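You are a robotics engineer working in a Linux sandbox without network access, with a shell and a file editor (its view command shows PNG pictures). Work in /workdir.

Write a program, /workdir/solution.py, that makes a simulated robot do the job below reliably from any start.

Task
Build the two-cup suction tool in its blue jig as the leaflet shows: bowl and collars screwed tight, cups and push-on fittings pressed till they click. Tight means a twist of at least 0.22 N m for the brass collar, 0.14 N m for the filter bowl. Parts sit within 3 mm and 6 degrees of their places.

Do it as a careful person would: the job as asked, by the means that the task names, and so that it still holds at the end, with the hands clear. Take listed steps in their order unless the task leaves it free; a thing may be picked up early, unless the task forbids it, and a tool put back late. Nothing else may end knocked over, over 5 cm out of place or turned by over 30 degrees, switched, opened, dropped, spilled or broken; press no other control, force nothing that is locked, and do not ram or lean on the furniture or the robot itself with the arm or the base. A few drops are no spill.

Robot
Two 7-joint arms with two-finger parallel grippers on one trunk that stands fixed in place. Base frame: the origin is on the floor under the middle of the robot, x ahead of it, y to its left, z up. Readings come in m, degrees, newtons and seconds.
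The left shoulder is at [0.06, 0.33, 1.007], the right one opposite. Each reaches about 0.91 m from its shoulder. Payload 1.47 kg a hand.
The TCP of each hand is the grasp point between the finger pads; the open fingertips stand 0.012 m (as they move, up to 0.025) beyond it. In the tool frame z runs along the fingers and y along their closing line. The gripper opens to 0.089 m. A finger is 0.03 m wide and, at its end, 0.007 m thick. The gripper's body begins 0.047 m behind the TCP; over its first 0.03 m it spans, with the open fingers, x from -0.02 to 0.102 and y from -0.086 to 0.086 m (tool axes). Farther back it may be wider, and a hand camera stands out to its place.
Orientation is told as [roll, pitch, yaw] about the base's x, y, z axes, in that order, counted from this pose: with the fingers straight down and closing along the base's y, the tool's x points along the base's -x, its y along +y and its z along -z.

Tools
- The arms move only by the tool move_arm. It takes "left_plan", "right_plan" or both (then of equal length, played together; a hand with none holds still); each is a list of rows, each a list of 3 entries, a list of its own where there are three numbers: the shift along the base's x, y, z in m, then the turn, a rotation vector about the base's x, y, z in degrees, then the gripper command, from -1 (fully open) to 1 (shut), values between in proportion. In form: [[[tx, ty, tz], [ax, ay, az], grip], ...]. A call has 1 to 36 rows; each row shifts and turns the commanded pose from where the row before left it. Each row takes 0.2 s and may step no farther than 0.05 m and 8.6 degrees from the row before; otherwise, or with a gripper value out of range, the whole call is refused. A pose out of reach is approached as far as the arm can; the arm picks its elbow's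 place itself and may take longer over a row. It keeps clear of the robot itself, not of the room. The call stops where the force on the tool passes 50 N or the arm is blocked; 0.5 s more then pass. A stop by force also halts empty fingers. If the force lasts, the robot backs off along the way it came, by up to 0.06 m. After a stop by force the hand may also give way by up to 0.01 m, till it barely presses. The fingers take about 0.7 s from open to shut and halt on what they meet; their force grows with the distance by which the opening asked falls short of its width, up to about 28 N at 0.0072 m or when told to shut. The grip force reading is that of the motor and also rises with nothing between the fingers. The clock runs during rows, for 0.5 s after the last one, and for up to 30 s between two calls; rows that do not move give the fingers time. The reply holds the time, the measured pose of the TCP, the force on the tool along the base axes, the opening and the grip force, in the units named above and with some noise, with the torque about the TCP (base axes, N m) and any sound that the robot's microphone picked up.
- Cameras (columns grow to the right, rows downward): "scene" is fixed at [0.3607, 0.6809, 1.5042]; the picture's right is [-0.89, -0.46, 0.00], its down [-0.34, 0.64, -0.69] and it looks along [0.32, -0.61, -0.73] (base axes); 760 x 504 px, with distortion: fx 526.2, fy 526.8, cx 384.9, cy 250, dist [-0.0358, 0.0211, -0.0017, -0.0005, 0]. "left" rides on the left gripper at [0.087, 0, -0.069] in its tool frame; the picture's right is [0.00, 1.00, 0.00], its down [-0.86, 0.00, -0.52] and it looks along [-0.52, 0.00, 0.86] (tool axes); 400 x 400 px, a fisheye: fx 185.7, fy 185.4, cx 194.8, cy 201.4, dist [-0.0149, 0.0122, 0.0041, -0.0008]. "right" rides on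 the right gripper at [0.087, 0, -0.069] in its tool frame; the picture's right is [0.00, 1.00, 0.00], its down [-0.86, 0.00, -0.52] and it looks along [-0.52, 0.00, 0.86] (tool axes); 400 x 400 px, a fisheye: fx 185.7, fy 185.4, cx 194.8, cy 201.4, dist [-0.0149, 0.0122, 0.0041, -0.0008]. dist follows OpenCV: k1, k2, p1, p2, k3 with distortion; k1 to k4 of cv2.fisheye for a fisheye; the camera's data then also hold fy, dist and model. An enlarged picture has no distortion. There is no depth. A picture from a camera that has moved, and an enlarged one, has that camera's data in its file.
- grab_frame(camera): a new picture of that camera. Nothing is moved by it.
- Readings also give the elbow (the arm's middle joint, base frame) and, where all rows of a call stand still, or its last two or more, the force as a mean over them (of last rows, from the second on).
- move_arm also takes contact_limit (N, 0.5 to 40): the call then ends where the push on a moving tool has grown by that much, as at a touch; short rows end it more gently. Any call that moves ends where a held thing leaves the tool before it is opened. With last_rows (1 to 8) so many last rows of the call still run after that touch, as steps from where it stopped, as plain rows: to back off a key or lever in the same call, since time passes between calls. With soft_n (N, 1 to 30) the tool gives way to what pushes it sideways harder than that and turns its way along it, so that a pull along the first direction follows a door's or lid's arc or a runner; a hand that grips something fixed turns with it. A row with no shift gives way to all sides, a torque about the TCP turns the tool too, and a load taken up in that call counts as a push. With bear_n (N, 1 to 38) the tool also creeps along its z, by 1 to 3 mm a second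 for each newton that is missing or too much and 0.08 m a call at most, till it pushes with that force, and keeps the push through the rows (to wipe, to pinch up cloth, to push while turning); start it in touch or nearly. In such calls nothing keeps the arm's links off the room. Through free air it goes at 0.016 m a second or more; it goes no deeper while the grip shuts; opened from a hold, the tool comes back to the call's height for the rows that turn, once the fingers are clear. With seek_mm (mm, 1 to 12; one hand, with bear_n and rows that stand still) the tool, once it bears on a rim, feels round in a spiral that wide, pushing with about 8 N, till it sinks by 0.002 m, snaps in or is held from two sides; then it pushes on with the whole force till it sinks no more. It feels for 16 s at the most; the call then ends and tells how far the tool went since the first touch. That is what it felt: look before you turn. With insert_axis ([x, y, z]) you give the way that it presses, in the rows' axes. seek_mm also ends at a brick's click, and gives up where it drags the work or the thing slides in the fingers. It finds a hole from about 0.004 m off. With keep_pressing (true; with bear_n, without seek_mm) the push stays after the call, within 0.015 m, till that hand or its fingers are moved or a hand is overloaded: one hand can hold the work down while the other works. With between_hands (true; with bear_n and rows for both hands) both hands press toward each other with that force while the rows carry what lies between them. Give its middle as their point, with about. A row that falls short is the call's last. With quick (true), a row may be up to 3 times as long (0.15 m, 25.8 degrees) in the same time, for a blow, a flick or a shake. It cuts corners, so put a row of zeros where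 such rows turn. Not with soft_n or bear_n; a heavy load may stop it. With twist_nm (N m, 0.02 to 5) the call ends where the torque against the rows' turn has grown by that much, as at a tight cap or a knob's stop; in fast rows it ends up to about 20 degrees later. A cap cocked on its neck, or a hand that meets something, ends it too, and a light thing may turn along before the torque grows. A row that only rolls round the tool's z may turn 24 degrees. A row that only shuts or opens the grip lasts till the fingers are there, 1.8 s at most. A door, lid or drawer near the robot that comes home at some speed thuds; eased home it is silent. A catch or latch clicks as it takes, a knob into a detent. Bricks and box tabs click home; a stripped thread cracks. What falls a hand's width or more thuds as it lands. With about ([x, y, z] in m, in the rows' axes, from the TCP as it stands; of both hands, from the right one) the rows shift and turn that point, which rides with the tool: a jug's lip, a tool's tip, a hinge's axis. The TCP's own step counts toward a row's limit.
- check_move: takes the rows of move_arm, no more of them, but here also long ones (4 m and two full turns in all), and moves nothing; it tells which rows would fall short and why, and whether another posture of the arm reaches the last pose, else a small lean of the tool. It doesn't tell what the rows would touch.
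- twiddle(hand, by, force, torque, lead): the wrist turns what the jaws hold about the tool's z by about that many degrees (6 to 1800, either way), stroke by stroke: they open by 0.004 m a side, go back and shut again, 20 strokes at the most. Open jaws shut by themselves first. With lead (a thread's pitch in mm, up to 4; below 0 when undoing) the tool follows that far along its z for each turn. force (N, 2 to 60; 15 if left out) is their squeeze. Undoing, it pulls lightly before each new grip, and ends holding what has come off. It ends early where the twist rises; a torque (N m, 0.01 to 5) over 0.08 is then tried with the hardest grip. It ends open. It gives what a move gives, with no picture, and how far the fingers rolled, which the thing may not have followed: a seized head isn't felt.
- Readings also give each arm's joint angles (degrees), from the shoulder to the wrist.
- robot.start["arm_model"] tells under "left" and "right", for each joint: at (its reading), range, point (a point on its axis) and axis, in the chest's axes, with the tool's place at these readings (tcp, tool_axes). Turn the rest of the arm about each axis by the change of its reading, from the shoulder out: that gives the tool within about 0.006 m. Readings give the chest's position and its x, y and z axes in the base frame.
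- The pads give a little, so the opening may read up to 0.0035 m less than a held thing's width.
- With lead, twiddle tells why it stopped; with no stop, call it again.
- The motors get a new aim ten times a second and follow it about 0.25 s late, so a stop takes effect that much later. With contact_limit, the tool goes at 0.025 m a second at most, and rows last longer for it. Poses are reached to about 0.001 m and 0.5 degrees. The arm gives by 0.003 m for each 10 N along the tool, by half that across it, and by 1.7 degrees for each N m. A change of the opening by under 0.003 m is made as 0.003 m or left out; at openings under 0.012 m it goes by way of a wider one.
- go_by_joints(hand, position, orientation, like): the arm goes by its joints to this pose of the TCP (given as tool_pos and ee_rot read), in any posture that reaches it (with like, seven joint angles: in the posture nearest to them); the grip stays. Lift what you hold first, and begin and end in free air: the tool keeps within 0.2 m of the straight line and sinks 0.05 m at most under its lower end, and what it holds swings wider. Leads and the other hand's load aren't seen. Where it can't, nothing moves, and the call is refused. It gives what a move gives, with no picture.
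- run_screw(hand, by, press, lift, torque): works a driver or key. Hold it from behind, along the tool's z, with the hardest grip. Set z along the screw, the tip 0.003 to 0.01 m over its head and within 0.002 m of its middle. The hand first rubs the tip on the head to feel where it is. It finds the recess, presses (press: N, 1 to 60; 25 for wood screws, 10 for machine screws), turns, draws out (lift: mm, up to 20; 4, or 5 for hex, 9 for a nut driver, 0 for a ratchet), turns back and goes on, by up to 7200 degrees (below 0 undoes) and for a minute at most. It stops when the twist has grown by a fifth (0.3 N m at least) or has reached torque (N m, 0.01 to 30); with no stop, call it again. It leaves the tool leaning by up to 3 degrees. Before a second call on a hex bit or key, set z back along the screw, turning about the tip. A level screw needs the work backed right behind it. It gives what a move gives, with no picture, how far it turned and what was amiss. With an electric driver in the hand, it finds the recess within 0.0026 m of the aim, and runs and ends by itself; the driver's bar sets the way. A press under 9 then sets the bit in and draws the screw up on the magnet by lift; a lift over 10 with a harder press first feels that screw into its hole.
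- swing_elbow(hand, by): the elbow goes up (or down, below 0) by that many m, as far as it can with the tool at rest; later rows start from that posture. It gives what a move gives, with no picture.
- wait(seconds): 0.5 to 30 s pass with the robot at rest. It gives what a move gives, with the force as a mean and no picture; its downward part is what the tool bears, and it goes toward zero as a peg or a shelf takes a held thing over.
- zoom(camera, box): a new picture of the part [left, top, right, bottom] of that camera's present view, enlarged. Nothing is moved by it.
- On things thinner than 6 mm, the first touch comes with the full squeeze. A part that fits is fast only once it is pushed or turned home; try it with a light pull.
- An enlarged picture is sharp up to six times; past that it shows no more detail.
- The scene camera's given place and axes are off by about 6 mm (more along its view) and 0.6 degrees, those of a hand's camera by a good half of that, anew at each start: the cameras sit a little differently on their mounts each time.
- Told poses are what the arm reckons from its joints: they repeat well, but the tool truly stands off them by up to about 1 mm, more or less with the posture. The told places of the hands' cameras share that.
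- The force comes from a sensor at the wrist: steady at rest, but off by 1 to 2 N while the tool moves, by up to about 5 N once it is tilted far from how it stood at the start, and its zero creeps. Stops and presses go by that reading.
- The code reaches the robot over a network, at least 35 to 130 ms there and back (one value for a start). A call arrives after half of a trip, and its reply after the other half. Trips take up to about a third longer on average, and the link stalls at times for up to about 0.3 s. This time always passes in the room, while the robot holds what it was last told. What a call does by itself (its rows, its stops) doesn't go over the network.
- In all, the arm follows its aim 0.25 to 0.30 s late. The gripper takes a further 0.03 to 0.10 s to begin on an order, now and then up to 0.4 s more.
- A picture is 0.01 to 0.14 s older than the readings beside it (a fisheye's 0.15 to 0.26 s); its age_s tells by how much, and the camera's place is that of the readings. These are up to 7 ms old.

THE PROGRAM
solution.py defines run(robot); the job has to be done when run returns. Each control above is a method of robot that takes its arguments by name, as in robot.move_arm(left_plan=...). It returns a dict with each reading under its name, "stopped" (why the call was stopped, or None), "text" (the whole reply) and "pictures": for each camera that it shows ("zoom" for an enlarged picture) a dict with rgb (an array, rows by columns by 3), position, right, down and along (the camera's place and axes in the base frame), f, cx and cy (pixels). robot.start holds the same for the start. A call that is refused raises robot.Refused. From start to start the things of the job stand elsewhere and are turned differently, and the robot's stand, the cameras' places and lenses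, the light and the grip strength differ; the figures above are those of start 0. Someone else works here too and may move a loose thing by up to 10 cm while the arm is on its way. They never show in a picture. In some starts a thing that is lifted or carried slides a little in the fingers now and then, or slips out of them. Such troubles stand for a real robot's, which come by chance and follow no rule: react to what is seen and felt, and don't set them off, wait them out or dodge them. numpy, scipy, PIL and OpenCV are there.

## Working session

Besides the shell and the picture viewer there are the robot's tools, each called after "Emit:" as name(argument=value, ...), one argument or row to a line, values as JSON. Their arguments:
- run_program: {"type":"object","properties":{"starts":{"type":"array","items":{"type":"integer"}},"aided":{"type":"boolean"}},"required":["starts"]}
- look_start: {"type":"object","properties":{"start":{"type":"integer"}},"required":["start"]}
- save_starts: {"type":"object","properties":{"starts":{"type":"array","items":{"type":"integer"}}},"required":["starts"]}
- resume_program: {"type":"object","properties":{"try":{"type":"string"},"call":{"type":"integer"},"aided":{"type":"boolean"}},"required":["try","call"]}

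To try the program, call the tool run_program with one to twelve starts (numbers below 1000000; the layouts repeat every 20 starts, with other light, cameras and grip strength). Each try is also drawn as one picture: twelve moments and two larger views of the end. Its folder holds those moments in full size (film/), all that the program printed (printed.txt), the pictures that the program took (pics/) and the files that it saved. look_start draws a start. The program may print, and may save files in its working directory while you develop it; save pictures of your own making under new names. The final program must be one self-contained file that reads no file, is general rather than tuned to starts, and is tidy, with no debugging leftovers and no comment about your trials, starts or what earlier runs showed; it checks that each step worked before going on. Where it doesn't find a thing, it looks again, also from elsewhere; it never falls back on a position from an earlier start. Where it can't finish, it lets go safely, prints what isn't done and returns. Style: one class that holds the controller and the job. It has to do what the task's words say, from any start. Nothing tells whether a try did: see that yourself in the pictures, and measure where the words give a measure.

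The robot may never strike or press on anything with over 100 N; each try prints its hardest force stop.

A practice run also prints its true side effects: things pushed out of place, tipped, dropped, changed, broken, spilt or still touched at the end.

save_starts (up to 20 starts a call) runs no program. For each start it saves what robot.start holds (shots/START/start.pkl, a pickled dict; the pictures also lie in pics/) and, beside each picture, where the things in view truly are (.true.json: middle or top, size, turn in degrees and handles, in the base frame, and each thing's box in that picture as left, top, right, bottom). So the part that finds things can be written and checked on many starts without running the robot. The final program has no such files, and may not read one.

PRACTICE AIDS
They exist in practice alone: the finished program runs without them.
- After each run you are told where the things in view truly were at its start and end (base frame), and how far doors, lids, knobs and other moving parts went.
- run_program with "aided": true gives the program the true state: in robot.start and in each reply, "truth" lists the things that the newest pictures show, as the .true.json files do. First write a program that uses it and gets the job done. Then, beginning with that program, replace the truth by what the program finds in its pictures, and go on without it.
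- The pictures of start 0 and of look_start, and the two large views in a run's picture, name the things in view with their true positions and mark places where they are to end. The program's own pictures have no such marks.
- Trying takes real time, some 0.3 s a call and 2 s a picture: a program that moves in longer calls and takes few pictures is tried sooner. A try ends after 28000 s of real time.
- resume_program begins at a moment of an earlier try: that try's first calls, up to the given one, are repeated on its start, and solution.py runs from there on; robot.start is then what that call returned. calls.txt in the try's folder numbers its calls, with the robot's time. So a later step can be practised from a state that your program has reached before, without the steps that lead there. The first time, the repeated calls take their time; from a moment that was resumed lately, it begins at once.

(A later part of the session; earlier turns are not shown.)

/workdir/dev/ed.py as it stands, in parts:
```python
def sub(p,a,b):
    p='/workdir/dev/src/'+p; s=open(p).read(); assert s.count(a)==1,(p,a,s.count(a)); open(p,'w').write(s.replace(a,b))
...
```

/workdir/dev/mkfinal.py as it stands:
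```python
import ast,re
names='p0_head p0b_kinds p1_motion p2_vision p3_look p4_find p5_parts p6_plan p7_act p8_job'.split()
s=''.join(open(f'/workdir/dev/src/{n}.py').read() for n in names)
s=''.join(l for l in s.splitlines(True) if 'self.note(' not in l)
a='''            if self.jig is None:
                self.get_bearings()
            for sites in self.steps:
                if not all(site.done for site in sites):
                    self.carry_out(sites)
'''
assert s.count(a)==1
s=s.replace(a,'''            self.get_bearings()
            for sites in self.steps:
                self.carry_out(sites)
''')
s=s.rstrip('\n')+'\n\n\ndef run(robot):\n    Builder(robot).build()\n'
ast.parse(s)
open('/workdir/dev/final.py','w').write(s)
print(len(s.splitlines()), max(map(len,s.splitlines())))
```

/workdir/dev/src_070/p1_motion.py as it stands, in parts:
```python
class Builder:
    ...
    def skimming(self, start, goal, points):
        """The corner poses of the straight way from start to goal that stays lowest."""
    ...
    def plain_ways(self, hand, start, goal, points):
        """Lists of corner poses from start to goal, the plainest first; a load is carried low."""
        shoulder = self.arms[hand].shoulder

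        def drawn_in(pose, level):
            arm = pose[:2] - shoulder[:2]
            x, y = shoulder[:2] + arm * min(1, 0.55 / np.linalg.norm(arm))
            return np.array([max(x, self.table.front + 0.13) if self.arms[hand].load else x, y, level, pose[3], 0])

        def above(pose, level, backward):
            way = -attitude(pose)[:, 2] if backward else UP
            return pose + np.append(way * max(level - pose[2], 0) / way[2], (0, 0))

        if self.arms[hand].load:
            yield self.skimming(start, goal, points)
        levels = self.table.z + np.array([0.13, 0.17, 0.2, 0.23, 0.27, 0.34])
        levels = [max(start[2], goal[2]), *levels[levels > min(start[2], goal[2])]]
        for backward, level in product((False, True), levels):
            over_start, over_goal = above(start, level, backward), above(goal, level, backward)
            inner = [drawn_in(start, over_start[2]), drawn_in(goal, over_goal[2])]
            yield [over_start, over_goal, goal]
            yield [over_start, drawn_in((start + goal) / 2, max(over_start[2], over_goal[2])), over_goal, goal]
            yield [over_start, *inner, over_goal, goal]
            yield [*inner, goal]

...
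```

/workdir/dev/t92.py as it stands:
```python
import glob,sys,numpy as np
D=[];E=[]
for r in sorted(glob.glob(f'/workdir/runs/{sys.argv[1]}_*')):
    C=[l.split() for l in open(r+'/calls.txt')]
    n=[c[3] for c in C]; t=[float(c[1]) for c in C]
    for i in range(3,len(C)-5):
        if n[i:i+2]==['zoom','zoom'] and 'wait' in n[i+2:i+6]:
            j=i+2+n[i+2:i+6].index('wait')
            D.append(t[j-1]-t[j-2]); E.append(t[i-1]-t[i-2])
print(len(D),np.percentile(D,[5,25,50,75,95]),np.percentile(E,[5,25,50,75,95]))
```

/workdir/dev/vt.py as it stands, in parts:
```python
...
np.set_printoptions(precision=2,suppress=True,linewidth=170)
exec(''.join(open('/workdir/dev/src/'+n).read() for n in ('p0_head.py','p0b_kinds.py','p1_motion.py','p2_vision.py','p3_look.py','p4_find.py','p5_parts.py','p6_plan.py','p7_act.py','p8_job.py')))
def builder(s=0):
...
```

```bash
cd /workdir; sed -n '52,66p;123,150p;196,215p' runs/071_start300/notes.txt | cut -c1-170
```

```text
286 575 DROP side spring -1 0.035 -0.246 to None None
286 575 HUNT spring None
289 579 HUNTED True []
289 579 FOUND spring [-0.072, 0.128, 0.01]
289 579 move left spring [  0.611   0.217   0.771 156.991  30.   ] [  0.582   0.043   0.771 140.     30.   ] 16.475
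293 596 move left sleeve [  0.536   0.094   0.77  262.336  45.   ] [  0.568   0.117   0.771 100.    -45.   ] 2.521
305 624 slide [0 0 0 0 0 0] 1.0
305 624 load sleeve [ 0.223  0.264 -0.361  0.     1.421  0.   ] 0.839
309 631 move left sleeve [  0.563   0.135   0.775 159.917  20.   ] [  0.678   0.216   0.881 165.     20.   ] 0.436
321 649 HEARD ['heard: thud, thud']
322 650 HEARD ['heard: thud']
326 659 DROP front sleeve 1 0.023 -0.246 to None None
326 659 HUNT sleeve None
422 860 HUNTED False []
422 860 LOST sleeve
669 1297 DROP front collar 1 0.01 -0.246 to [0.009, 0.098, 0.014] 180
669 1297 HUNT collar [0.69  0.188 0.754]
672 1301 MISFIND -1 sleeve stem spring [ 80.193 -23.191   3.   ] 0.39 0.115
672 1301 MISFIND -1 bowl stem spring [29.945 12.666  8.5  ] 0.557 0.222
684 1331 MISFIND -1 bowl stem spring [42.217  9.598  8.5  ] 0.553 0.254
684 1331 MISFIND -1 cup stem spring [-40.484   4.868  18.   ] 0.341 0.095
684 1331 MISFIND -1 sleeve stem spring [ 85.16 -41.58   3.  ] 0.533 0.212
690 1346 MISFIND -1 sleeve stem spring [ 96.323 -47.222   3.   ] 0.642 0.26
705 1381 MISFIND -1 sleeve stem spring [ 92.296 -30.147   3.   ] 0.385 0.206
705 1381 MISFIND -1 sleeve stem spring [54.548 26.824  3.   ] 0.349 0.168
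709 1397 MISFIND -1 sleeve stem spring [43.253 10.447  3.   ] 0.333 0.107
714 1416 MISFIND -1 sleeve brass collar [-67.659 -88.929  -2.   ] 0.461 0.211
714 1416 MISFIND -1 collar vacuum sensor [61.954 54.907  9.   ] 0.556 0.046
714 1416 MISFIND -1 sleeve stem spring [56.971 -4.513  4.   ] 0.42 0.119
714 1416 MISFIND -1 sleeve stem spring [ 1.414 37.875  3.   ] 0.4 0.071
714 1416 HUNTED True [([0.69, 0.188, 0.754], 180), ([0.246, -0.074, 0.02], 90)]
714 1416 FOUND collar [-0.053, 0.383, 0.021]
714 1416 move left sleeve [  0.57    0.15    0.773 135.     10.   ] [  0.68    0.216   0.879 135.     10.   ] 0.484
718 1427 MISFIND -1 sleeve stem spring [ 9.388 29.505  3.   ] 0.638 0.643
721 1441 TROUBLE the fingers met something on their way down to the sleeve
721 1441 move left sleeve [  0.57    0.15    0.773 135.     10.   ] [  0.68    0.216   0.879 135.     10.   ] 0.484
725 1445 MISFIND -1 sleeve stem spring [21.478 15.526  3.   ] 0.476 0.378
725 1445 MISFIND -1 sleeve stem spring [81.788 -6.599  3.   ] 0.303 0.174
725 1445 move left sleeve [  0.57    0.149   0.773 180.     10.   ] [  0.68    0.215   0.879 180.     10.   ] 0.79
729 1460 MISFIND -1 sleeve stem spring [ 79.102 -22.043   3.   ] 0.324 0.199
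729 1460 move left sleeve [  0.61    0.085   0.77  228.689  45.   ] [  0.568   0.063   0.771 260.    -45.   ] 4.495
736 1486 TROUBLE the fingers met something on their way down to the sleeve
736 1486 move right sleeve [  0.579   0.119   0.768 221.957  55.   ] [  0.562   0.001   0.772 280.    -35.   ] 3.879
873 1835 inhand -1 [ 1.2 -0.3  0.1] 0
877 1842 move right sleeve [  0.521   0.077   0.77  301.137  45.   ] [  0.551   0.072   0.771 320.    -45.   ] 2.824
885 1866 TROUBLE the fingers met something on their way down to the sleeve
885 1866 move right sleeve [  0.521   0.077   0.77  301.137  45.   ] [  0.551   0.072   0.771 320.    -45.   ] 2.824
890 1873 MISFIND -1 cup stem spring [-38.916 -19.135  18.   ] 0.349 0.231
890 1873 move left cup [  0.484   0.121   0.787 154.536 -35.   ] [  0.546   0.202   0.768 160.     55.   ] 2.853
895 1886 HEARD ['heard: snap']
898 1893 STOP stopped in row 2 (left hand): the force on the tool passed its limit at 73 N (the readings are from after the stop); the commanded pose is now the mea
900 1900 TROUBLE the fingers met something on their way down to the cup
900 1900 move left cup [  0.566  -0.015   0.766 270.      0.   ] [  0.565  -0.015   0.766 260.      0.   ] 16.559
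911 1922 slide [-4  0  4  0  0  0] 1.0671759
911 1922 load cup [-0.851  1.058  0.04   0.     0.137  0.   ] 0.334
911 1922 inhand -1 [-0.1 -0.6 -0.4] 0
915 1929 move left sleeve [  0.6     0.12    0.768 147.427   5.   ] [  0.565   0.225   0.768 140.      5.   ] 14.967
922 1956 TROUBLE the fingers met something on their way down to the sleeve
922 1956 move left cup [  0.484   0.121   0.787 154.536 -35.   ] [  0.546   0.202   0.768 160.     55.   ] 2.863
926 1961 MISFIND -1 bowl vacuum ejector [40.575 92.248  4.5  ] 0.338 0.189
927 1961 STOP stopped in row 2 (left hand): the force on the tool passed its limit at 50 N (the readings are from after the stop); the commanded pose is now the mea
929 1968 TROUBLE the fingers met something on their way down to the cup
929 1968 move left cup [  0.557  -0.031   0.768 245.001  45.   ] [  0.573  -0.002   0.791 240.    -45.   ] 7.868
```

View /workdir/runs/071_start300/film.png

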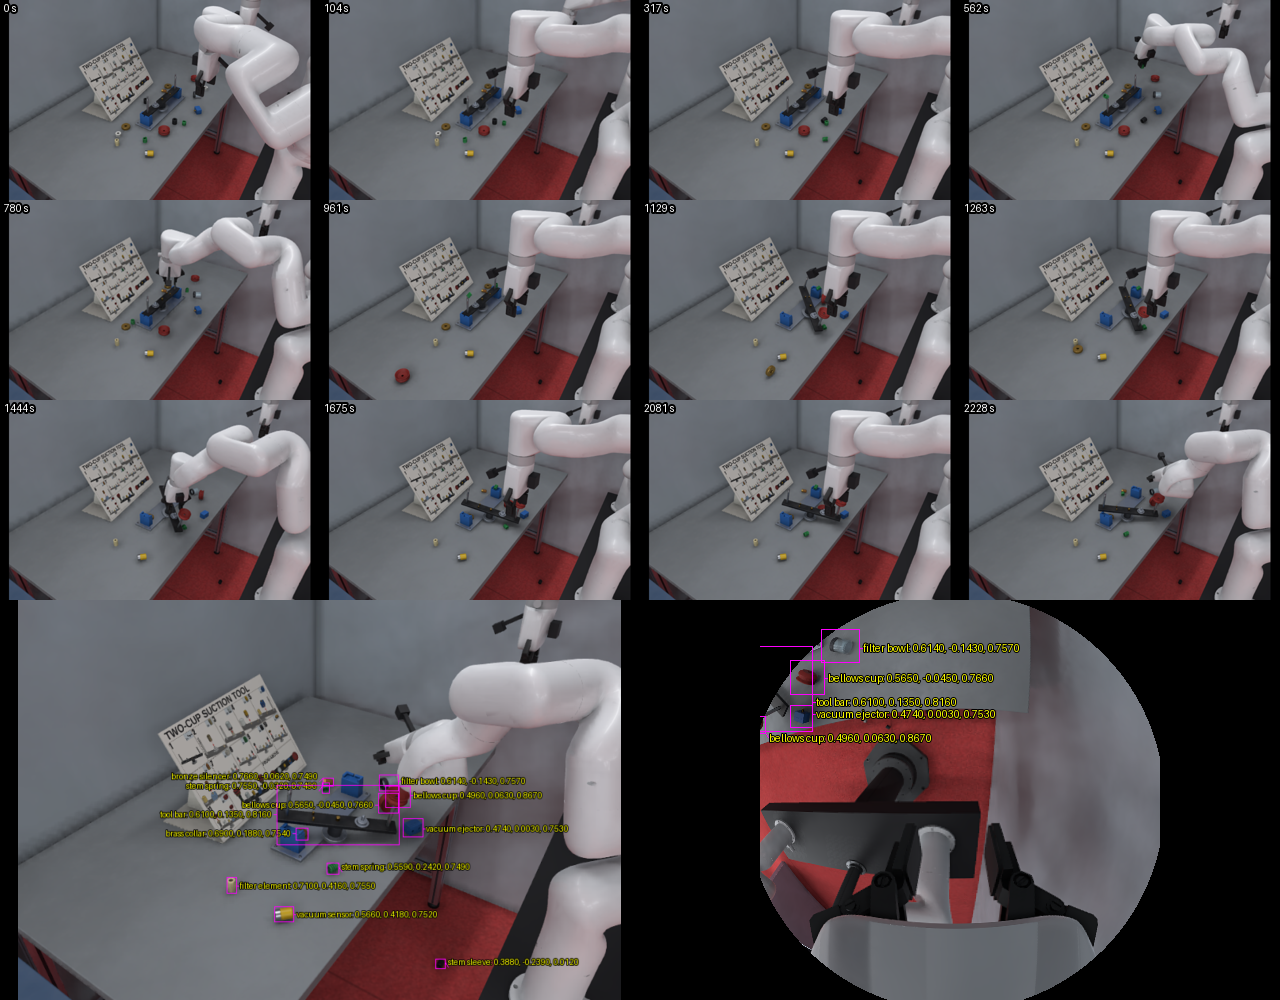

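```bash
cd /workdir; for k in collar bowl; do grep -h "$k is tight" runs/0[67]*/printed.txt | awk '{print $6}' | sort -n | awk '{a[NR]=$1} END{print NR,a[1],a[int(NR/4)],a[int(NR/2)],a[int(NR*.9)],a[NR-1],a[NR]}'; done; grep -il "crack" runs/*/notes.txt | head; grep -h "HEARD" runs/0[4-7]*/notes.txt | sed 's/.*heard: //; s/[]'"'"']//g' | tr ',' '\n' | sed 's/^ //' | sort | uniq -c; grep -h " turn " runs/069*/notes.txt | awk '{print $6}' | sort -n | tail -5; grep -h " turn " runs/069_start141/notes.txt | tail -12
```

```text
68 0.29 0.32 0.35 0.46 0.50 0.51
36 0.19 0.19 0.20 0.21 0.22 0.23
    331 snap
    318 thud
0.498
0.504
0.522
0.537
0.542
807 1387 turn 10.2 330.902 -0.019 [ 0.43  -0.335  0.   ] True
812 1403 turn 186.199 187.001 0.013 [ 0.459 -0.083  2.702] True
813 1406 turn 88.3 89.102 -0.146 [ 0.583 -0.131  0.401] False
814 1407 turn 87.3 88.102 0.204 [ 0.079 -0.627  0.301] True
815 1408 turn 85.4 86.202 0.223 [-0.228 -0.12   0.301] True
816 1409 turn 83.0 83.802 0.173 [-0.037 -0.31   0.101] True
817 1409 turn 81.1 81.902 0.083 [ 0.056 -0.102  0.101] True
818 1410 turn 79.1 79.902 0.073 [-0.151 -0.493  0.401] True
819 1412 turn 77.0 77.802 0.134 [-1.858  1.116  0.501] True
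820 1412 turn 75.5 76.302 0.253 [ 2.338  0.923 -0.2  ] True
821 1413 turn 73.3 74.102 0.353 [ 0.631  0.633 -0.099] True
822 1414 turn 71.5 72.302 0.353 [ 0.326 -0.058  0.001] True
```

```bash
cd /workdir/dev; python3 - <<'EOF'
import sys; sys.path.insert(0,'.')
from ed import *
sub('p1_motion.py','''        if self.arms[hand].load:
            yield self.skimming(start, goal, points)
''','''        if self.arms[hand].load:
            if np.linalg.norm((goal - start)[:3]) < 0.085:
                yield [goal]
            yield self.skimming(start, goal, points)
''')
EOF
cat ed.py; grep -n "0.085:" -B3 -A4 src/p1_motion.py; sed -n 1,56p src/p3_look.py
```

```text
def sub(p,a,b):
    p='/workdir/dev/src/'+p; s=open(p).read(); assert s.count(a)==1,(p,a,s.count(a)); open(p,'w').write(s.replace(a,b))
def cut(p,a,b,new):
    p='/workdir/dev/src/'+p; s=open(p).read(); i=s.index(a); j=s.index(b,i) if b else len(s); open(p,'w').write(s[:i]+new+s[j:])
257-            return pose + np.append(way * max(level - pose[2], 0) / way[2], (0, 0))
258-
259-        if self.arms[hand].load:
260:            if np.linalg.norm((goal - start)[:3]) < 0.085:
261-                yield [goal]
262-            yield self.skimming(start, goal, points)
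263-        levels = self.table.z + np.array([0.13, 0.17, 0.2, 0.23, 0.27, 0.34])
264-        levels = [max(start[2], goal[2]), *levels[levels > min(start[2], goal[2])]]

    # ---- cameras: where to look from

    def viewpoints(self, hand, point, bearings, tilts, ranges, slants):
        """Poses from which a hand's camera looks at a point, each with its strain and line of sight.

        A bearing is a yaw counted from the arm's direction; a slant lies between fingers and sight.
        """
        bearing, tilt, far, slant = (a.ravel() for a in np.meshgrid(bearings, tilts, ranges, np.radians(slants)))
        poses = np.zeros((len(far), 5))
        poses[:, 3], poses[:, 4] = heading(point - self.arms[hand].shoulder) + bearing, tilt
        axes = attitude(poses)
        sight = np.cos(slant)[:, None] * axes[..., 2] - np.sin(slant)[:, None] * axes[..., 0]
        poses[:, :3] = point - far[:, None] * sight - axes @ CAMERA_AT
        return poses, self.solve(hand, poses)[1], sight

    def go_to_best(self, hand, poses, costs):
        """Travels to the cheapest pose that is clear and can be got to."""
        tried = 0
        for index in np.argsort(costs)[:min(np.isfinite(costs).sum(), 60)]:
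            if self.clearance(poses[index][None], self.outline(hand), far=0.03)[0] > 0.025:
                if self.travel(hand, poses[index], must=False):
                    return True
                tried += 1
                if tried == 4:
                    break
        return False

    def look_down(self, hand, point, height, bearings=(150, 180, 210)):
        """Brings a hand's camera as nearly above a point as it will go."""
        poses, strain, sight = self.viewpoints(hand, point, bearings, (10, 20, 30, 40), height, (10, 20))
        turning = np.abs(poses[:, 3] - self.pose(hand)[3]) / 400
        return self.go_to_best(hand, poses, strain + 6 * np.hypot(*sight[:, :2].T) ** 2 + turning)

    def look_aslant(self, hand, point, bearings):
        """Brings a hand's camera near a point, to look at it from halfway between above and beside."""
        poses, strain, sight = self.viewpoints(hand, point, bearings, (-20, -10, 0, 10), (0.2, 0.24), (10, 20))
        return self.go_to_best(hand, poses, strain + 10 * np.abs(sight[:, 2] + 0.8))

    @staticmethod
    def square(point, half):
        return point + half * np.array([[1, 1, 0], [1, -1, 0], [-1, 1, 0], [-1, -1, 0]])

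    def bar_views(self, hand):
        """Pictures of both halves of the bar from four sides."""
        views, jig = [], self.jig
        half = np.array([(-30, 0, 0), (30, 0, 0), (-30, 158, 0), (30, 158, 0), (0, 135, 100)])
        stances = (((20, 35, 50), -20), ((100, 120, 140), 10), ((170, 190, 210), 35), ((310, 325, 340), -20))
        for bearings, lean in stances:
            poses, strain, _ = self.viewpoints(hand, jig.position, bearings, lean + np.arange(-15, 16, 5),
                                               (0.26, 0.29, 0.33), (5, 15, 25))
            far = np.linalg.norm(poses[:, :3] - jig.position, axis=1)
            if self.go_to_best(hand, poses, strain + np.abs(poses[:, 4] - lean) / 20 + 10 * far):
                for side in (-1, 1):
                    views.append(self.zoom(hand, jig.position + half * (1, side, 1) * MM @ jig.axes.T))
        return views
```

```bash
cd /workdir/dev; python3 mkfinal.py && python3 lint.py && cp final.py ../solution.py; diff final_070.py ../solution.py
```

```text
2252 119
Counter({100: 115, 110: 83})
no docstring: ['heading', 'unit', 'wrap', 'raised', 'top_of', 'pixels', 'grid', 'middle', 'solids_of', 'slimmest', 'upright', 'on_round_end', 'leans', 'in_room', '__init__', 'describe_arm', 'call', 'joints', 'width', 'rows', 'line', 'grip', 'mounted', 'cargo', 'ways', 'corrected', 'square', 'on_table', 'holding', 'check_grip', 'let_go', 'run']
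750a751,752
>             if np.linalg.norm((goal - start)[:3]) < 0.085:
>                 yield [goal]
```

Emit:
run_program(
  starts=[224,225,226,227,228,229,230,231,232,233,234,235],
)

```text
start 224: the program ran to its end; ended at 1414 s after 825 calls; force stops 0; side effects: none; picture: runs/072_start224/film.png
truly, at the start (base frame, m): guide bush middle [0.543, 0.186, 0.748], turned -25.0 degrees; stem spring middle [0.529, -0.027, 0.752], turned -34.0 degrees; stem sleeve middle [0.778, 0.137, 0.753], turned -3.0 degrees; guide bush middle [0.584, -0.032, 0.748], turned -171.0 degrees; stem spring middle [0.586, -0.316, 0.752], turned 97.0 degrees; stem sleeve middle [0.515, -0.24, 0.753], turned -41.0 degrees; filter element middle [0.564, 0.133, 0.755], turned -13.0 degrees; brass collar middle [0.594, 0.352, 0.746], turned 127.0 degrees; bellows cup middle [0.662, 0.473, 0.752], turned -31.0 degrees; brass collar middle [0.657, -0.341, 0.746], turned -42.0 degrees; bellows cup middle [0.489, -0.36, 0.752], turned 64.0 degrees; filter bowl middle [0.521, 0.354, 0.757], turned 118.0 degrees; vacuum sensor middle [0.783, -0.054, 0.752], turned 80.0 degrees; vacuum ejector middle [0.698, -0.19, 0.753], turned -117.0 degrees; bronze silencer middle [0.564, -0.174, 0.749], turned 166.0 degrees; tool bar middle [0.68, 0.04, 0.825], turned -90.0 degrees
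truly, at the end (base frame, m): guide bush middle [0.68, 0.165, 0.814], turned -29.0 degrees; stem spring middle [0.68, 0.165, 0.834], turned -34.0 degrees; stem sleeve middle [0.68, 0.165, 0.859], turned -4.0 degrees; guide bush middle [0.68, -0.085, 0.814], turned -172.0 degrees; stem spring middle [0.679, -0.085, 0.834], turned 98.0 degrees; stem sleeve middle [0.68, -0.085, 0.859], turned -41.0 degrees; filter element middle [0.68, 0.1, 0.83], turned -14.0 degrees; brass collar middle [0.68, 0.165, 0.878], turned 117.0 degrees; bellows cup middle [0.68, 0.165, 0.897], turned -29.0 degrees; brass collar middle [0.68, -0.085, 0.878], turned -51.0 degrees; bellows cup middle [0.68, -0.085, 0.897], turned 63.0 degrees; filter bowl middle [0.68, 0.1, 0.83], turned -127.0 degrees; vacuum sensor middle [0.68, 0.04, 0.824], turned -102.0 degrees; vacuum ejector middle [0.68, -0.02, 0.824], turned 91.0 degrees; bronze silencer middle [0.68, -0.02, 0.846], turned -46.0 degrees
The bowl is tight at 0.21 N m.
The collar is tight at 0.33 N m.
The collar is tight at 0.34 N m.
The suction tool is built.

start 225: the program ran to its end; ended at 1484 s after 902 calls; force stops 0; side effects: none; picture: runs/072_start225/film.png
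truly, at the start (base frame, m): guide bush middle [0.826, 0.32, 0.748], turned 10.0 degrees; stem spring middle [0.447, 0.238, 0.752], turned 0.0 degrees; stem sleeve middle [0.651, 0.425, 0.753], turned -67.0 degrees; guide bush middle [0.474, -0.18, 0.748], turned 83.0 degrees; stem spring middle [0.565, -0.003, 0.752], turned 62.0 degrees; stem sleeve middle [0.742, -0.369, 0.753], turned -83.0 degrees; filter element middle [0.551, 0.392, 0.755], turned -24.0 degrees; brass collar middle [0.506, 0.251, 0.746], turned -6.0 degrees; bellows cup middle [0.499, 0.164, 0.752], turned -179.0 degrees; brass collar middle [0.553, -0.225, 0.746], turned 122.0 degrees; bellows cup middle [0.661, -0.214, 0.752], turned -172.0 degrees; filter bowl middle [0.521, -0.089, 0.757], turned -66.0 degrees; vacuum sensor middle [0.58, 0.119, 0.752], turned -155.0 degrees; vacuum ejector middle [0.582, 0.059, 0.753], turned -111.0 degrees; bronze silencer middle [0.554, -0.317, 0.749], turned -51.0 degrees; tool bar middle [0.68, 0.04, 0.825], turned -90.0 degrees
truly, at the end (base frame, m): guide bush middle [0.679, 0.165, 0.814], turned -3.0 degrees; stem spring middle [0.68, 0.166, 0.834], turned -1.0 degrees; stem sleeve middle [0.68, 0.165, 0.859], turned -66.0 degrees; guide bush middle [0.679, -0.084, 0.814], turned 86.0 degrees; stem spring middle [0.68, -0.085, 0.834], turned 104.0 degrees; stem sleeve middle [0.679, -0.084, 0.859], turned -84.0 degrees; filter element middle [0.68, 0.1, 0.83], turned -24.0 degrees; brass collar middle [0.68, 0.165, 0.878], turned -8.0 degrees; bellows cup middle [0.68, 0.165, 0.897], turned -180.0 degrees; brass collar middle [0.68, -0.085, 0.878], turned 113.0 degrees; bellows cup middle [0.68, -0.085, 0.897], turned -174.0 degrees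; filter bowl middle [0.68, 0.1, 0.83], turned 94.0 degrees; vacuum sensor middle [0.68, 0.04, 0.824], turned 139.0 degrees; vacuum ejector middle [0.68, -0.02, 0.824], turned -90.0 degrees; bronze silencer middle [0.68, -0.02, 0.846], turned 99.0 degrees
The bowl is tight at 0.20 N m.
The collar is tight at 0.32 N m.
Trying again, as the left hand was stopped as it rose: stopped in row 3 (left hand): the held thing left the tool; the commanded pose is now the measured one.
The collar is tight at 0.34 N m.
The suction tool is built.

start 226: the program ran to its end; ended at 1397 s after 851 calls; force stops 0; side effects: none; picture: runs/072_start226/film.png
truly, at the start (base frame, m): guide bush middle [0.511, 0.413, 0.748], turned -141.0 degrees; stem spring middle [0.44, -0.041, 0.752], turned -51.0 degrees; stem sleeve middle [0.512, 0.055, 0.753], turned -176.0 degrees; guide bush middle [0.629, -0.221, 0.748], turned 162.0 degrees; stem spring middle [0.521, -0.29, 0.752], turned -85.0 degrees; stem sleeve middle [0.753, -0.351, 0.753], turned 54.0 degrees; filter element middle [0.477, 0.15, 0.755], turned -109.0 degrees; brass collar middle [0.727, 0.097, 0.746], turned 143.0 degrees; bellows cup middle [0.601, 0.292, 0.752], turned -29.0 degrees; brass collar middle [0.456, -0.3, 0.746], turned 179.0 degrees; bellows cup middle [0.53, -0.232, 0.752], turned -2.0 degrees; filter bowl middle [0.554, -0.154, 0.757], turned 155.0 degrees; vacuum sensor middle [0.426, 0.242, 0.752], turned -109.0 degrees; vacuum ejector middle [0.721, -0.033, 0.753], turned 129.0 degrees; bronze silencer middle [0.398, -0.073, 0.749], turned -91.0 degrees; tool bar middle [0.63, -0.01, 0.825], turned -90.0 degrees
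truly, at the end (base frame, m): guide bush middle [0.63, 0.115, 0.814], turned -144.0 degrees; stem spring middle [0.63, 0.115, 0.834], turned -49.0 degrees; stem sleeve middle [0.63, 0.115, 0.859], turned -176.0 degrees; guide bush middle [0.63, -0.135, 0.814], turned 159.0 degrees; stem spring middle [0.631, -0.135, 0.834], turned -85.0 degrees; stem sleeve middle [0.63, -0.135, 0.859], turned 52.0 degrees; filter element middle [0.631, 0.05, 0.83], turned -109.0 degrees; brass collar middle [0.63, 0.115, 0.878], turned 134.0 degrees; bellows cup middle [0.63, 0.115, 0.897], turned -31.0 degrees; brass collar middle [0.63, -0.135, 0.878], turned 170.0 degrees; bellows cup middle [0.63, -0.135, 0.897], turned 0.0 degrees; filter bowl middle [0.63, 0.05, 0.83], turned 141.0 degrees; vacuum sensor middle [0.63, -0.01, 0.824], turned 105.0 degrees; vacuum ejector middle [0.63, -0.07, 0.824], turned 90.0 degrees; bronze silencer middle [0.63, -0.07, 0.846], turned 134.0 degrees
The bowl is tight at 0.20 N m.
The collar is tight at 0.32 N m.
The collar is tight at 0.37 N m.
The suction tool is built.

start 227: the program ran to its end; ended at 1487 s after 923 calls; force stops 0; side effects: none; picture: runs/072_start227/film.png
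truly, at the start (base frame, m): guide bush middle [0.504, -0.08, 0.748], turned 132.0 degrees; stem spring middle [0.471, 0.136, 0.752], turned 125.0 degrees; stem sleeve middle [0.564, 0.382, 0.753], turned 99.0 degrees; guide bush middle [0.477, 0.046, 0.748], turned -50.0 degrees; stem spring middle [0.804, -0.041, 0.752], turned -174.0 degrees; stem sleeve middle [0.616, -0.128, 0.753], turned 56.0 degrees; filter element middle [0.601, 0.248, 0.755], turned -137.0 degrees; brass collar middle [0.787, 0.228, 0.746], turned -177.0 degrees; bellows cup middle [0.763, 0.315, 0.752], turned 113.0 degrees; brass collar middle [0.535, -0.267, 0.746], turned 134.0 degrees; bellows cup middle [0.72, -0.309, 0.752], turned 130.0 degrees; filter bowl middle [0.661, 0.383, 0.757], turned -18.0 degrees; vacuum sensor middle [0.482, 0.319, 0.752], turned 79.0 degrees; vacuum ejector middle [0.555, 0.119, 0.753], turned -137.0 degrees; bronze silencer middle [0.685, 0.279, 0.749], turned -109.0 degrees; tool bar middle [0.68, 0.09, 0.825], turned -90.0 degrees
truly, at the end (base frame, m): guide bush middle [0.679, -0.035, 0.814], turned 134.0 degrees; stem spring middle [0.68, 0.215, 0.834], turned 123.0 degrees; stem sleeve middle [0.68, 0.216, 0.859], turned 101.0 degrees; guide bush middle [0.68, 0.216, 0.814], turned -47.0 degrees; stem spring middle [0.679, -0.034, 0.834], turned 154.0 degrees; stem sleeve middle [0.679, -0.034, 0.859], turned 55.0 degrees; filter element middle [0.68, 0.15, 0.83], turned -107.0 degrees; brass collar middle [0.68, 0.216, 0.878], turned 174.0 degrees; bellows cup middle [0.68, 0.216, 0.897], turned 111.0 degrees; brass collar middle [0.68, -0.034, 0.878], turned 126.0 degrees; bellows cup middle [0.68, -0.034, 0.897], turned 147.0 degrees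; filter bowl middle [0.68, 0.151, 0.83], turned 139.0 degrees; vacuum sensor middle [0.68, 0.091, 0.824], turned -90.0 degrees; vacuum ejector middle [0.68, 0.031, 0.824], turned 90.0 degrees; bronze silencer middle [0.68, 0.031, 0.846], turned 17.0 degrees
The bowl is tight at 0.20 N m.
The collar is tight at 0.32 N m.
The collar is tight at 0.33 N m.
The suction tool is built.

start 228: the program ran to its end; ended at 1360 s after 840 calls; force stops 0; side effects: none; picture: runs/072_start228/film.png
truly, at the start (base frame, m): guide bush middle [0.505, 0.391, 0.748], turned 67.0 degrees; stem spring middle [0.548, -0.001, 0.752], turned -72.0 degrees; stem sleeve middle [0.469, 0.019, 0.753], turned -13.0 degrees; guide bush middle [0.586, -0.312, 0.748], turned 91.0 degrees; stem spring middle [0.547, -0.118, 0.752], turned -146.0 degrees; stem sleeve middle [0.511, -0.163, 0.753], turned 62.0 degrees; filter element middle [0.827, 0.261, 0.755], turned 152.0 degrees; brass collar middle [0.575, 0.416, 0.746], turned -75.0 degrees; bellows cup middle [0.525, 0.192, 0.752], turned 150.0 degrees; brass collar middle [0.77, -0.28, 0.746], turned 103.0 degrees; bellows cup middle [0.725, -0.381, 0.752], turned 135.0 degrees; filter bowl middle [0.774, -0.017, 0.757], turned -40.0 degrees; vacuum sensor middle [0.588, -0.183, 0.752], turned -115.0 degrees; vacuum ejector middle [0.523, -0.299, 0.753], turned 172.0 degrees; bronze silencer middle [0.591, -0.239, 0.749], turned 79.0 degrees
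truly, at the end (base frame, m): guide bush middle [0.68, 0.115, 0.814], turned 60.0 degrees; stem spring middle [0.68, 0.115, 0.834], turned -70.0 degrees; stem sleeve middle [0.68, 0.115, 0.859], turned -13.0 degrees; guide bush middle [0.679, -0.135, 0.814], turned 94.0 degrees; stem spring middle [0.679, -0.135, 0.834], turned -147.0 degrees; stem sleeve middle [0.68, -0.135, 0.859], turned 61.0 degrees; filter element middle [0.68, 0.05, 0.83], turned 165.0 degrees; brass collar middle [0.68, 0.115, 0.878], turned -86.0 degrees; bellows cup middle [0.68, 0.115, 0.897], turned 150.0 degrees; brass collar middle [0.68, -0.135, 0.878], turned 94.0 degrees; bellows cup middle [0.68, -0.135, 0.897], turned 135.0 degrees; filter bowl middle [0.68, 0.05, 0.83], turned 122.0 degrees; vacuum sensor middle [0.68, -0.01, 0.824], turned 90.0 degrees; vacuum ejector middle [0.68, -0.07, 0.824], turned -91.0 degrees; bronze silencer middle [0.68, -0.07, 0.846], turned -76.0 degrees
The bowl is tight at 0.19 N m.
The collar is tight at 0.33 N m.
The collar is tight at 0.43 N m.
The suction tool is built.

start 229: the program ran to its end; ended at 1329 s after 833 calls; force stops 0; side effects: none; picture: runs/072_start229/film.png
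truly, at the start (base frame, m): guide bush middle [0.7, 0.288, 0.748], turned 64.0 degrees; stem spring middle [0.657, 0.475, 0.752], turned 89.0 degrees; stem sleeve middle [0.794, 0.214, 0.753], turned 121.0 degrees; guide bush middle [0.761, -0.256, 0.748], turned -165.0 degrees; stem spring middle [0.516, -0.271, 0.752], turned -77.0 degrees; stem sleeve middle [0.589, -0.058, 0.753], turned -85.0 degrees; filter element middle [0.563, 0.22, 0.755], turned 52.0 degrees; brass collar middle [0.594, 0.133, 0.746], turned -112.0 degrees; bellows cup middle [0.496, 0.19, 0.752], turned -56.0 degrees; brass collar middle [0.615, -0.217, 0.746], turned 8.0 degrees; bellows cup middle [0.64, -0.301, 0.752], turned -94.0 degrees; filter bowl middle [0.565, 0.327, 0.757], turned -108.0 degrees; vacuum sensor middle [0.801, 0.016, 0.752], turned 63.0 degrees; vacuum ejector middle [0.525, 0.05, 0.753], turned 84.0 degrees; bronze silencer middle [0.559, -0.142, 0.749], turned 75.0 degrees; tool bar middle [0.68, 0.04, 0.825], turned -90.0 degrees
truly, at the end (base frame, m): guide bush middle [0.68, 0.165, 0.814], turned 66.0 degrees; stem spring middle [0.68, 0.165, 0.834], turned 88.0 degrees; stem sleeve middle [0.68, 0.165, 0.859], turned 121.0 degrees; guide bush middle [0.68, -0.085, 0.814], turned -170.0 degrees; stem spring middle [0.68, -0.085, 0.834], turned -78.0 degrees; stem sleeve middle [0.68, -0.085, 0.859], turned -85.0 degrees; filter element middle [0.68, 0.1, 0.83], turned 51.0 degrees; brass collar middle [0.68, 0.165, 0.878], turned -122.0 degrees; bellows cup middle [0.68, 0.165, 0.897], turned -59.0 degrees; brass collar middle [0.68, -0.085, 0.878], turned 0.0 degrees; bellows cup middle [0.68, -0.085, 0.897], turned -96.0 degrees; filter bowl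 middle [0.68, 0.1, 0.83], turned 84.0 degrees; vacuum sensor middle [0.68, 0.04, 0.824], turned 34.0 degrees; vacuum ejector middle [0.68, -0.02, 0.824], turned -90.0 degrees; bronze silencer middle [0.68, -0.02, 0.846], turned -151.0 degrees
The bowl is tight at 0.20 N m.
The collar is tight at 0.34 N m.
The collar is tight at 0.31 N m.
The suction tool is built.

start 230: the program ran to its end; ended at 1575 s after 939 calls; force stops 0; side effects: none; picture: runs/072_start230/film.png
truly, at the start (base frame, m): guide bush middle [0.477, 0.441, 0.748], turned 143.0 degrees; stem spring middle [0.679, 0.522, 0.752], turned 108.0 degrees; stem sleeve middle [0.624, 0.292, 0.753], turned 35.0 degrees; guide bush middle [0.484, -0.317, 0.748], turned -96.0 degrees; stem spring middle [0.679, -0.17, 0.752], turned 167.0 degrees; stem sleeve middle [0.762, -0.096, 0.753], turned -65.0 degrees; filter element middle [0.449, 0.048, 0.755], turned 65.0 degrees; brass collar middle [0.547, 0.11, 0.746], turned -180.0 degrees; bellows cup middle [0.714, 0.323, 0.752], turned -81.0 degrees; brass collar middle [0.566, -0.167, 0.746], turned 27.0 degrees; bellows cup middle [0.676, -0.285, 0.752], turned 111.0 degrees; filter bowl middle [0.501, 0.262, 0.757], turned -5.0 degrees; vacuum sensor middle [0.577, -0.266, 0.752], turned 166.0 degrees; vacuum ejector middle [0.543, 0.34, 0.753], turned 159.0 degrees; bronze silencer middle [0.515, -0.254, 0.749], turned -18.0 degrees
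truly, at the end (base frame, m): guide bush middle [0.68, 0.215, 0.814], turned 146.0 degrees; stem spring middle [0.681, 0.214, 0.834], turned 109.0 degrees; stem sleeve middle [0.68, 0.215, 0.859], turned 22.0 degrees; guide bush middle [0.68, -0.035, 0.814], turned -99.0 degrees; stem spring middle [0.68, -0.035, 0.834], turned 160.0 degrees; stem sleeve middle [0.68, -0.035, 0.859], turned -67.0 degrees; filter element middle [0.68, 0.15, 0.83], turned -76.0 degrees; brass collar middle [0.68, 0.215, 0.878], turned 171.0 degrees; bellows cup middle [0.68, 0.215, 0.897], turned -93.0 degrees; brass collar middle [0.68, -0.035, 0.878], turned 23.0 degrees; bellows cup middle [0.68, -0.035, 0.897], turned 123.0 degrees; filter bowl middle [0.68, 0.15, 0.83], turned 98.0 degrees; vacuum sensor middle [0.68, 0.09, 0.824], turned -116.0 degrees; vacuum ejector middle [0.68, 0.03, 0.824], turned -90.0 degrees; bronze silencer middle [0.68, 0.03, 0.846], turned 77.0 degrees
Trying again, as the fingers did not close on the filter.
Trying again, as the left arm was stopped on its way: stopped in row 16 (left hand): the held thing left the tool; the commanded pose is now the measured one.
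Trying again, as the bowl touches down too early: it has slid or something is in the way.
The bowl is tight at 0.20 N m.
The collar is tight at 0.31 N m.
Trying again, as the right arm was stopped on its way: stopped in row 11 (right hand): the held thing left the tool; the commanded pose is now the measured one.
The collar is tight at 0.40 N m.
The suction tool is built.

start 231: the program ran to its end; ended at 1702 s after 1038 calls; force stops 0; side effects: none; picture: runs/072_start231/film.png
truly, at the start (base frame, m): guide bush middle [0.589, 0.539, 0.748], turned -170.0 degrees; stem spring middle [0.537, 0.358, 0.752], turned -35.0 degrees; stem sleeve middle [0.608, 0.437, 0.753], turned -6.0 degrees; guide bush middle [0.565, -0.137, 0.748], turned 80.0 degrees; stem spring middle [0.467, -0.051, 0.752], turned -164.0 degrees; stem sleeve middle [0.734, -0.236, 0.753], turned -164.0 degrees; filter element middle [0.5, 0.115, 0.755], turned -11.0 degrees; brass collar middle [0.513, 0.498, 0.746], turned -88.0 degrees; bellows cup middle [0.783, 0.418, 0.752], turned 105.0 degrees; brass collar middle [0.489, 0.059, 0.746], turned 105.0 degrees; bellows cup middle [0.733, -0.079, 0.752], turned 131.0 degrees; filter bowl middle [0.549, -0.079, 0.757], turned 25.0 degrees; vacuum sensor middle [0.799, 0.191, 0.752], turned -57.0 degrees; vacuum ejector middle [0.607, -0.188, 0.753], turned 98.0 degrees; bronze silencer middle [0.595, 0.094, 0.749], turned 21.0 degrees; tool bar middle [0.68, 0.14, 0.825], turned -90.0 degrees
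truly, at the end (base frame, m): guide bush middle [0.68, 0.265, 0.814], turned -168.0 degrees; stem spring middle [0.68, 0.265, 0.834], turned -35.0 degrees; stem sleeve middle [0.68, 0.265, 0.859], turned -1.0 degrees; guide bush middle [0.68, 0.015, 0.814], turned 83.0 degrees; stem spring middle [0.68, 0.015, 0.834], turned -163.0 degrees; stem sleeve middle [0.68, 0.015, 0.859], turned -164.0 degrees; filter element middle [0.68, 0.2, 0.83], turned -12.0 degrees; brass collar middle [0.68, 0.265, 0.878], turned -97.0 degrees; bellows cup middle [0.68, 0.265, 0.897], turned 115.0 degrees; brass collar middle [0.68, 0.015, 0.878], turned 97.0 degrees; bellows cup middle [0.68, 0.015, 0.897], turned 132.0 degrees; filter bowl middle [0.68, 0.2, 0.83], turned -100.0 degrees; vacuum sensor middle [0.68, 0.14, 0.824], turned 40.0 degrees; vacuum ejector middle [0.68, 0.08, 0.824], turned -90.0 degrees; bronze silencer middle [0.68, 0.08, 0.846], turned -44.0 degrees
The bowl is tight at 0.20 N m.
Trying again, as the left arm was stopped on its way: stopped in row 31 (left hand): the held thing left the tool; the commanded pose is now the measured one.
Trying again, as no hand can take the sensor.
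Trying again, as the right arm was stopped on its way: stopped in row 7 (right hand): the held thing left the tool; the commanded pose is now the measured one.
The collar is tight at 0.30 N m.
The collar is tight at 0.32 N m.
Trying again, as the cup did not click.
Trying again, as the cup did not click.
Trying again, as the left arm was stopped on its way: stopped in row 14 (left hand): the held thing left the tool; the commanded pose is now the measured one.
The suction tool is built.

start 232: the program ran to its end; ended at 1651 s after 1003 calls; force stops 0; side effects: none; picture: runs/072_start232/film.png
truly, at the start (base frame, m): guide bush middle [0.598, 0.143, 0.748], turned -147.0 degrees; stem spring middle [0.559, 0.207, 0.752], turned 24.0 degrees; stem sleeve middle [0.548, 0.402, 0.753], turned 34.0 degrees; guide bush middle [0.718, -0.365, 0.748], turned -88.0 degrees; stem spring middle [0.541, -0.117, 0.752], turned -50.0 degrees; stem sleeve middle [0.606, 0.034, 0.753], turned 33.0 degrees; filter element middle [0.537, 0.095, 0.755], turned 168.0 degrees; brass collar middle [0.627, 0.351, 0.746], turned -97.0 degrees; bellows cup middle [0.752, 0.355, 0.752], turned 164.0 degrees; brass collar middle [0.538, -0.222, 0.746], turned -84.0 degrees; bellows cup middle [0.647, -0.211, 0.752], turned -95.0 degrees; filter bowl middle [0.56, 0.347, 0.757], turned 95.0 degrees; vacuum sensor middle [0.629, 0.234, 0.752], turned 80.0 degrees; vacuum ejector middle [0.633, -0.075, 0.753], turned -6.0 degrees; bronze silencer middle [0.768, -0.18, 0.749], turned 132.0 degrees
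truly, at the end (base frame, m): guide bush middle [0.729, 0.216, 0.814], turned -151.0 degrees; stem spring middle [0.729, 0.216, 0.834], turned 23.0 degrees; stem sleeve middle [0.729, 0.216, 0.859], turned 34.0 degrees; guide bush middle [0.73, -0.034, 0.814], turned -57.0 degrees; stem spring middle [0.73, -0.034, 0.834], turned -49.0 degrees; stem sleeve middle [0.73, -0.034, 0.859], turned 33.0 degrees; filter element middle [0.73, 0.151, 0.83], turned 136.0 degrees; brass collar middle [0.73, 0.216, 0.878], turned -107.0 degrees; bellows cup middle [0.73, 0.216, 0.897], turned -121.0 degrees; brass collar middle [0.73, -0.034, 0.878], turned -98.0 degrees; bellows cup middle [0.73, -0.034, 0.897], turned -92.0 degrees; filter bowl middle [0.73, 0.151, 0.83], turned -46.0 degrees; vacuum sensor middle [0.73, 0.091, 0.824], turned -89.0 degrees; vacuum ejector middle [0.73, 0.031, 0.824], turned 90.0 degrees; bronze silencer middle [0.73, 0.031, 0.846], turned -58.0 degrees
The bowl is tight at 0.21 N m.
The collar is tight at 0.40 N m.
Trying again, as the right arm was stopped on its way: stopped in row 7 (right hand): the held thing left the tool; the commanded pose is now the measured one.
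The collar is tight at 0.31 N m.
Trying again, as the left arm was stopped on its way: stopped in row 11 (left hand): the held thing left the tool; the commanded pose is now the measured one.
The suction tool is built.

start 233: the program ran to its end; ended at 1468 s after 907 calls; force stops 0; side effects: none; picture: runs/072_start233/film.png
truly, at the start (base frame, m): guide bush middle [0.798, 0.011, 0.748], turned -144.0 degrees; stem spring middle [0.476, 0.1, 0.752], turned -116.0 degrees; stem sleeve middle [0.725, 0.376, 0.753], turned -129.0 degrees; guide bush middle [0.477, -0.044, 0.748], turned -131.0 degrees; stem spring middle [0.514, -0.137, 0.752], turned 178.0 degrees; stem sleeve middle [0.666, -0.222, 0.753], turned 61.0 degrees; filter element middle [0.591, 0.186, 0.755], turned 153.0 degrees; brass collar middle [0.572, 0.266, 0.746], turned 5.0 degrees; bellows cup middle [0.496, 0.251, 0.752], turned -74.0 degrees; brass collar middle [0.497, -0.333, 0.746], turned 42.0 degrees; bellows cup middle [0.702, -0.294, 0.752], turned 167.0 degrees; filter bowl middle [0.556, -0.005, 0.757], turned -26.0 degrees; vacuum sensor middle [0.589, -0.254, 0.752], turned -126.0 degrees; vacuum ejector middle [0.597, 0.07, 0.753], turned -51.0 degrees; bronze silencer middle [0.642, -0.398, 0.749], turned -41.0 degrees; tool bar middle [0.68, 0.04, 0.825], turned -90.0 degrees
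truly, at the end (base frame, m): guide bush middle [0.68, 0.165, 0.814], turned -127.0 degrees; stem spring middle [0.68, 0.165, 0.834], turned -116.0 degrees; stem sleeve middle [0.68, 0.165, 0.859], turned -130.0 degrees; guide bush middle [0.68, -0.085, 0.814], turned -145.0 degrees; stem spring middle [0.68, -0.085, 0.834], turned 175.0 degrees; stem sleeve middle [0.68, -0.085, 0.859], turned 60.0 degrees; filter element middle [0.68, 0.1, 0.83], turned 153.0 degrees; brass collar middle [0.68, 0.165, 0.878], turned -3.0 degrees; bellows cup middle [0.68, 0.165, 0.897], turned -75.0 degrees; brass collar middle [0.68, -0.085, 0.878], turned 33.0 degrees; bellows cup middle [0.68, -0.085, 0.897], turned 165.0 degrees; filter bowl middle [0.68, 0.1, 0.83], turned 92.0 degrees; vacuum sensor middle [0.68, 0.04, 0.824], turned 106.0 degrees; vacuum ejector middle [0.68, -0.02, 0.824], turned 90.0 degrees; bronze silencer middle [0.68, -0.02, 0.846], turned 116.0 degrees
The bowl is tight at 0.21 N m.
The collar is tight at 0.29 N m.
The collar is tight at 0.34 N m.
Trying again, as the cup did not click.
The suction tool is built.

start 234: the program ran to its end; ended at 1562 s after 902 calls; force stops 0; side effects: none; picture: runs/072_start234/film.png
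truly, at the start (base frame, m): guide bush middle [0.719, 0.01, 0.748], turned 2.0 degrees; stem spring middle [0.505, 0.309, 0.752], turned -87.0 degrees; stem sleeve middle [0.42, 0.267, 0.753], turned 137.0 degrees; guide bush middle [0.75, -0.151, 0.748], turned -4.0 degrees; stem spring middle [0.722, -0.102, 0.752], turned 175.0 degrees; stem sleeve middle [0.555, 0.035, 0.753], turned 67.0 degrees; filter element middle [0.48, 0.092, 0.755], turned 169.0 degrees; brass collar middle [0.524, 0.212, 0.746], turned -81.0 degrees; bellows cup middle [0.624, 0.494, 0.752], turned 110.0 degrees; brass collar middle [0.551, -0.12, 0.746], turned -87.0 degrees; bellows cup middle [0.762, -0.243, 0.752], turned -173.0 degrees; filter bowl middle [0.455, 0.013, 0.757], turned -162.0 degrees; vacuum sensor middle [0.736, 0.226, 0.752], turned 65.0 degrees; vacuum ejector middle [0.563, 0.306, 0.753], turned 60.0 degrees; bronze silencer middle [0.52, -0.03, 0.749], turned -90.0 degrees; tool bar middle [0.63, 0.09, 0.825], turned -90.0 degrees
truly, at the end (base frame, m): guide bush middle [0.63, 0.216, 0.814], turned -2.0 degrees; stem spring middle [0.63, 0.216, 0.834], turned -27.0 degrees; guide bush middle [0.63, -0.034, 0.814], turned 0.0 degrees; stem spring middle [0.63, -0.034, 0.834], turned 170.0 degrees; stem sleeve middle [0.631, -0.034, 0.859], turned 71.0 degrees; filter element middle [0.63, 0.151, 0.83], turned 167.0 degrees; brass collar middle [0.63, 0.216, 0.878], turned -91.0 degrees; bellows cup middle [0.63, 0.216, 0.897], turned 114.0 degrees; brass collar middle [0.63, -0.034, 0.878], turned -93.0 degrees; bellows cup middle [0.63, -0.034, 0.897], turned -171.0 degrees; filter bowl middle [0.63, 0.151, 0.83], turned -111.0 degrees; vacuum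 sensor middle [0.63, 0.091, 0.824], turned 146.0 degrees; vacuum ejector middle [0.63, 0.031, 0.824], turned -90.0 degrees; bronze silencer middle [0.63, 0.031, 0.846], turned -72.0 degrees
The bowl is tight at 0.20 N m.
Trying again, as the left arm was stopped on its way: stopped in row 13 (left hand): the held thing left the tool; the commanded pose is now the measured one.
Trying again, as the fingers did not close on the spring.
Trying again, as the left arm was stopped on its way: stopped in row 17 (left hand): the held thing left the tool; the commanded pose is now the measured one.
The collar is tight at 0.35 N m.
The collar is tight at 0.41 N m.
The suction tool is built.

start 235: the program ran to its end; ended at 1486 s after 940 calls; force stops 0; side effects: none; picture: runs/072_start235/film.png
truly, at the start (base frame, m): guide bush middle [0.6, 0.402, 0.748], turned 19.0 degrees; stem spring middle [0.569, 0.082, 0.752], turned 106.0 degrees; stem sleeve middle [0.821, 0.114, 0.753], turned -69.0 degrees; guide bush middle [0.51, -0.195, 0.748], turned -84.0 degrees; stem spring middle [0.559, -0.244, 0.752], turned 61.0 degrees; stem sleeve middle [0.595, -0.008, 0.753], turned -37.0 degrees; filter element middle [0.53, 0.128, 0.755], turned -21.0 degrees; brass collar middle [0.699, 0.504, 0.746], turned 80.0 degrees; bellows cup middle [0.777, 0.294, 0.752], turned 124.0 degrees; brass collar middle [0.568, -0.181, 0.746], turned 64.0 degrees; bellows cup middle [0.741, -0.153, 0.752], turned -133.0 degrees; filter bowl middle [0.568, 0.484, 0.757], turned 125.0 degrees; vacuum sensor middle [0.589, 0.226, 0.752], turned 166.0 degrees; vacuum ejector middle [0.589, -0.103, 0.753], turned 69.0 degrees; bronze silencer middle [0.646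, 0.09, 0.749], turned -101.0 degrees
truly, at the end (base frame, m): guide bush middle [0.729, 0.215, 0.814], turned 14.0 degrees; stem spring middle [0.729, 0.215, 0.834], turned 106.0 degrees; stem sleeve middle [0.73, 0.215, 0.859], turned -74.0 degrees; guide bush middle [0.73, -0.035, 0.814], turned -70.0 degrees; stem spring middle [0.73, -0.035, 0.834], turned 59.0 degrees; stem sleeve middle [0.73, -0.035, 0.859], turned -38.0 degrees; filter element middle [0.73, 0.15, 0.83], turned -50.0 degrees; brass collar middle [0.73, 0.215, 0.878], turned 69.0 degrees; bellows cup middle [0.73, 0.215, 0.897], turned 125.0 degrees; brass collar middle [0.73, -0.035, 0.878], turned 54.0 degrees; bellows cup middle [0.73, -0.035, 0.897], turned -132.0 degrees; filter bowl middle [0.73, 0.15, 0.83], turned -55.0 degrees; vacuum sensor middle [0.73, 0.09, 0.824], turned -89.0 degrees; vacuum ejector middle [0.73, 0.03, 0.824], turned -89.0 degrees; bronze silencer middle [0.73, 0.03, 0.846], turned 99.0 degrees
The bowl is tight at 0.21 N m.
The collar is tight at 0.42 N m.
The collar is tight at 0.32 N m.
The suction tool is built.
```

```bash
cd /workdir; cp dev/final.py dev/final_072.py; cp -r dev/src dev/src_072; python3 dev/t92.py 072; ls runs/072_start234/film; ls runs/072_start234/pics | grep -c png; ls runs/072_start234/pics | grep png | tail -8; cat dev/sheet.py
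```

```text
180 [1.7 1.8 1.8 1.9 2.3] [2.5 3.4 4.  4.8 5.7]
00_0s.png
01_56s.png
02_97s.png
03_162s.png
04_230s.png
05_379s.png
06_520s.png
07_757s.png
08_886s.png
09_1096s.png
10_1285s.png
11_1562s.png
119
880_zoom.png
884_zoom.png
912_zoom.png
920_zoom.png
921_zoom.png
937_zoom.png
941_zoom.png
961_zoom.png
import sys,glob,cv2,numpy as np,json
run,a,b=sys.argv[1],int(sys.argv[2]),int(sys.argv[3]); S=int(sys.argv[4]) if len(sys.argv)>4 else 260
fs=[f for f in sorted(glob.glob(f'/workdir/runs/{run}/pics/*zoom.png'),key=lambda f:int(f.split('/')[-1].split('_')[0])) if a<=int(f.split('/')[-1].split('_')[0])<=b]
ims=[]
for f in fs:
    im=cv2.resize(cv2.imread(f),(S,S),interpolation=cv2.INTER_AREA); cv2.putText(im,f.split('/')[-1][:-9],(3,16),0,0.6,(0,255,255),2); ims.append(im)
n=1560//S
while len(ims)%n: ims.append(np.zeros((S,S,3),np.uint8))
cv2.imwrite('/tmp/sheet.png',np.vstack([np.hstack(ims[i:i+n]) for i in range(0,len(ims),n)])); print(len(fs))
```

```bash
cd /workdir; python3 dev/sheet.py 072_start234 740 970 260
```

```text
16
```

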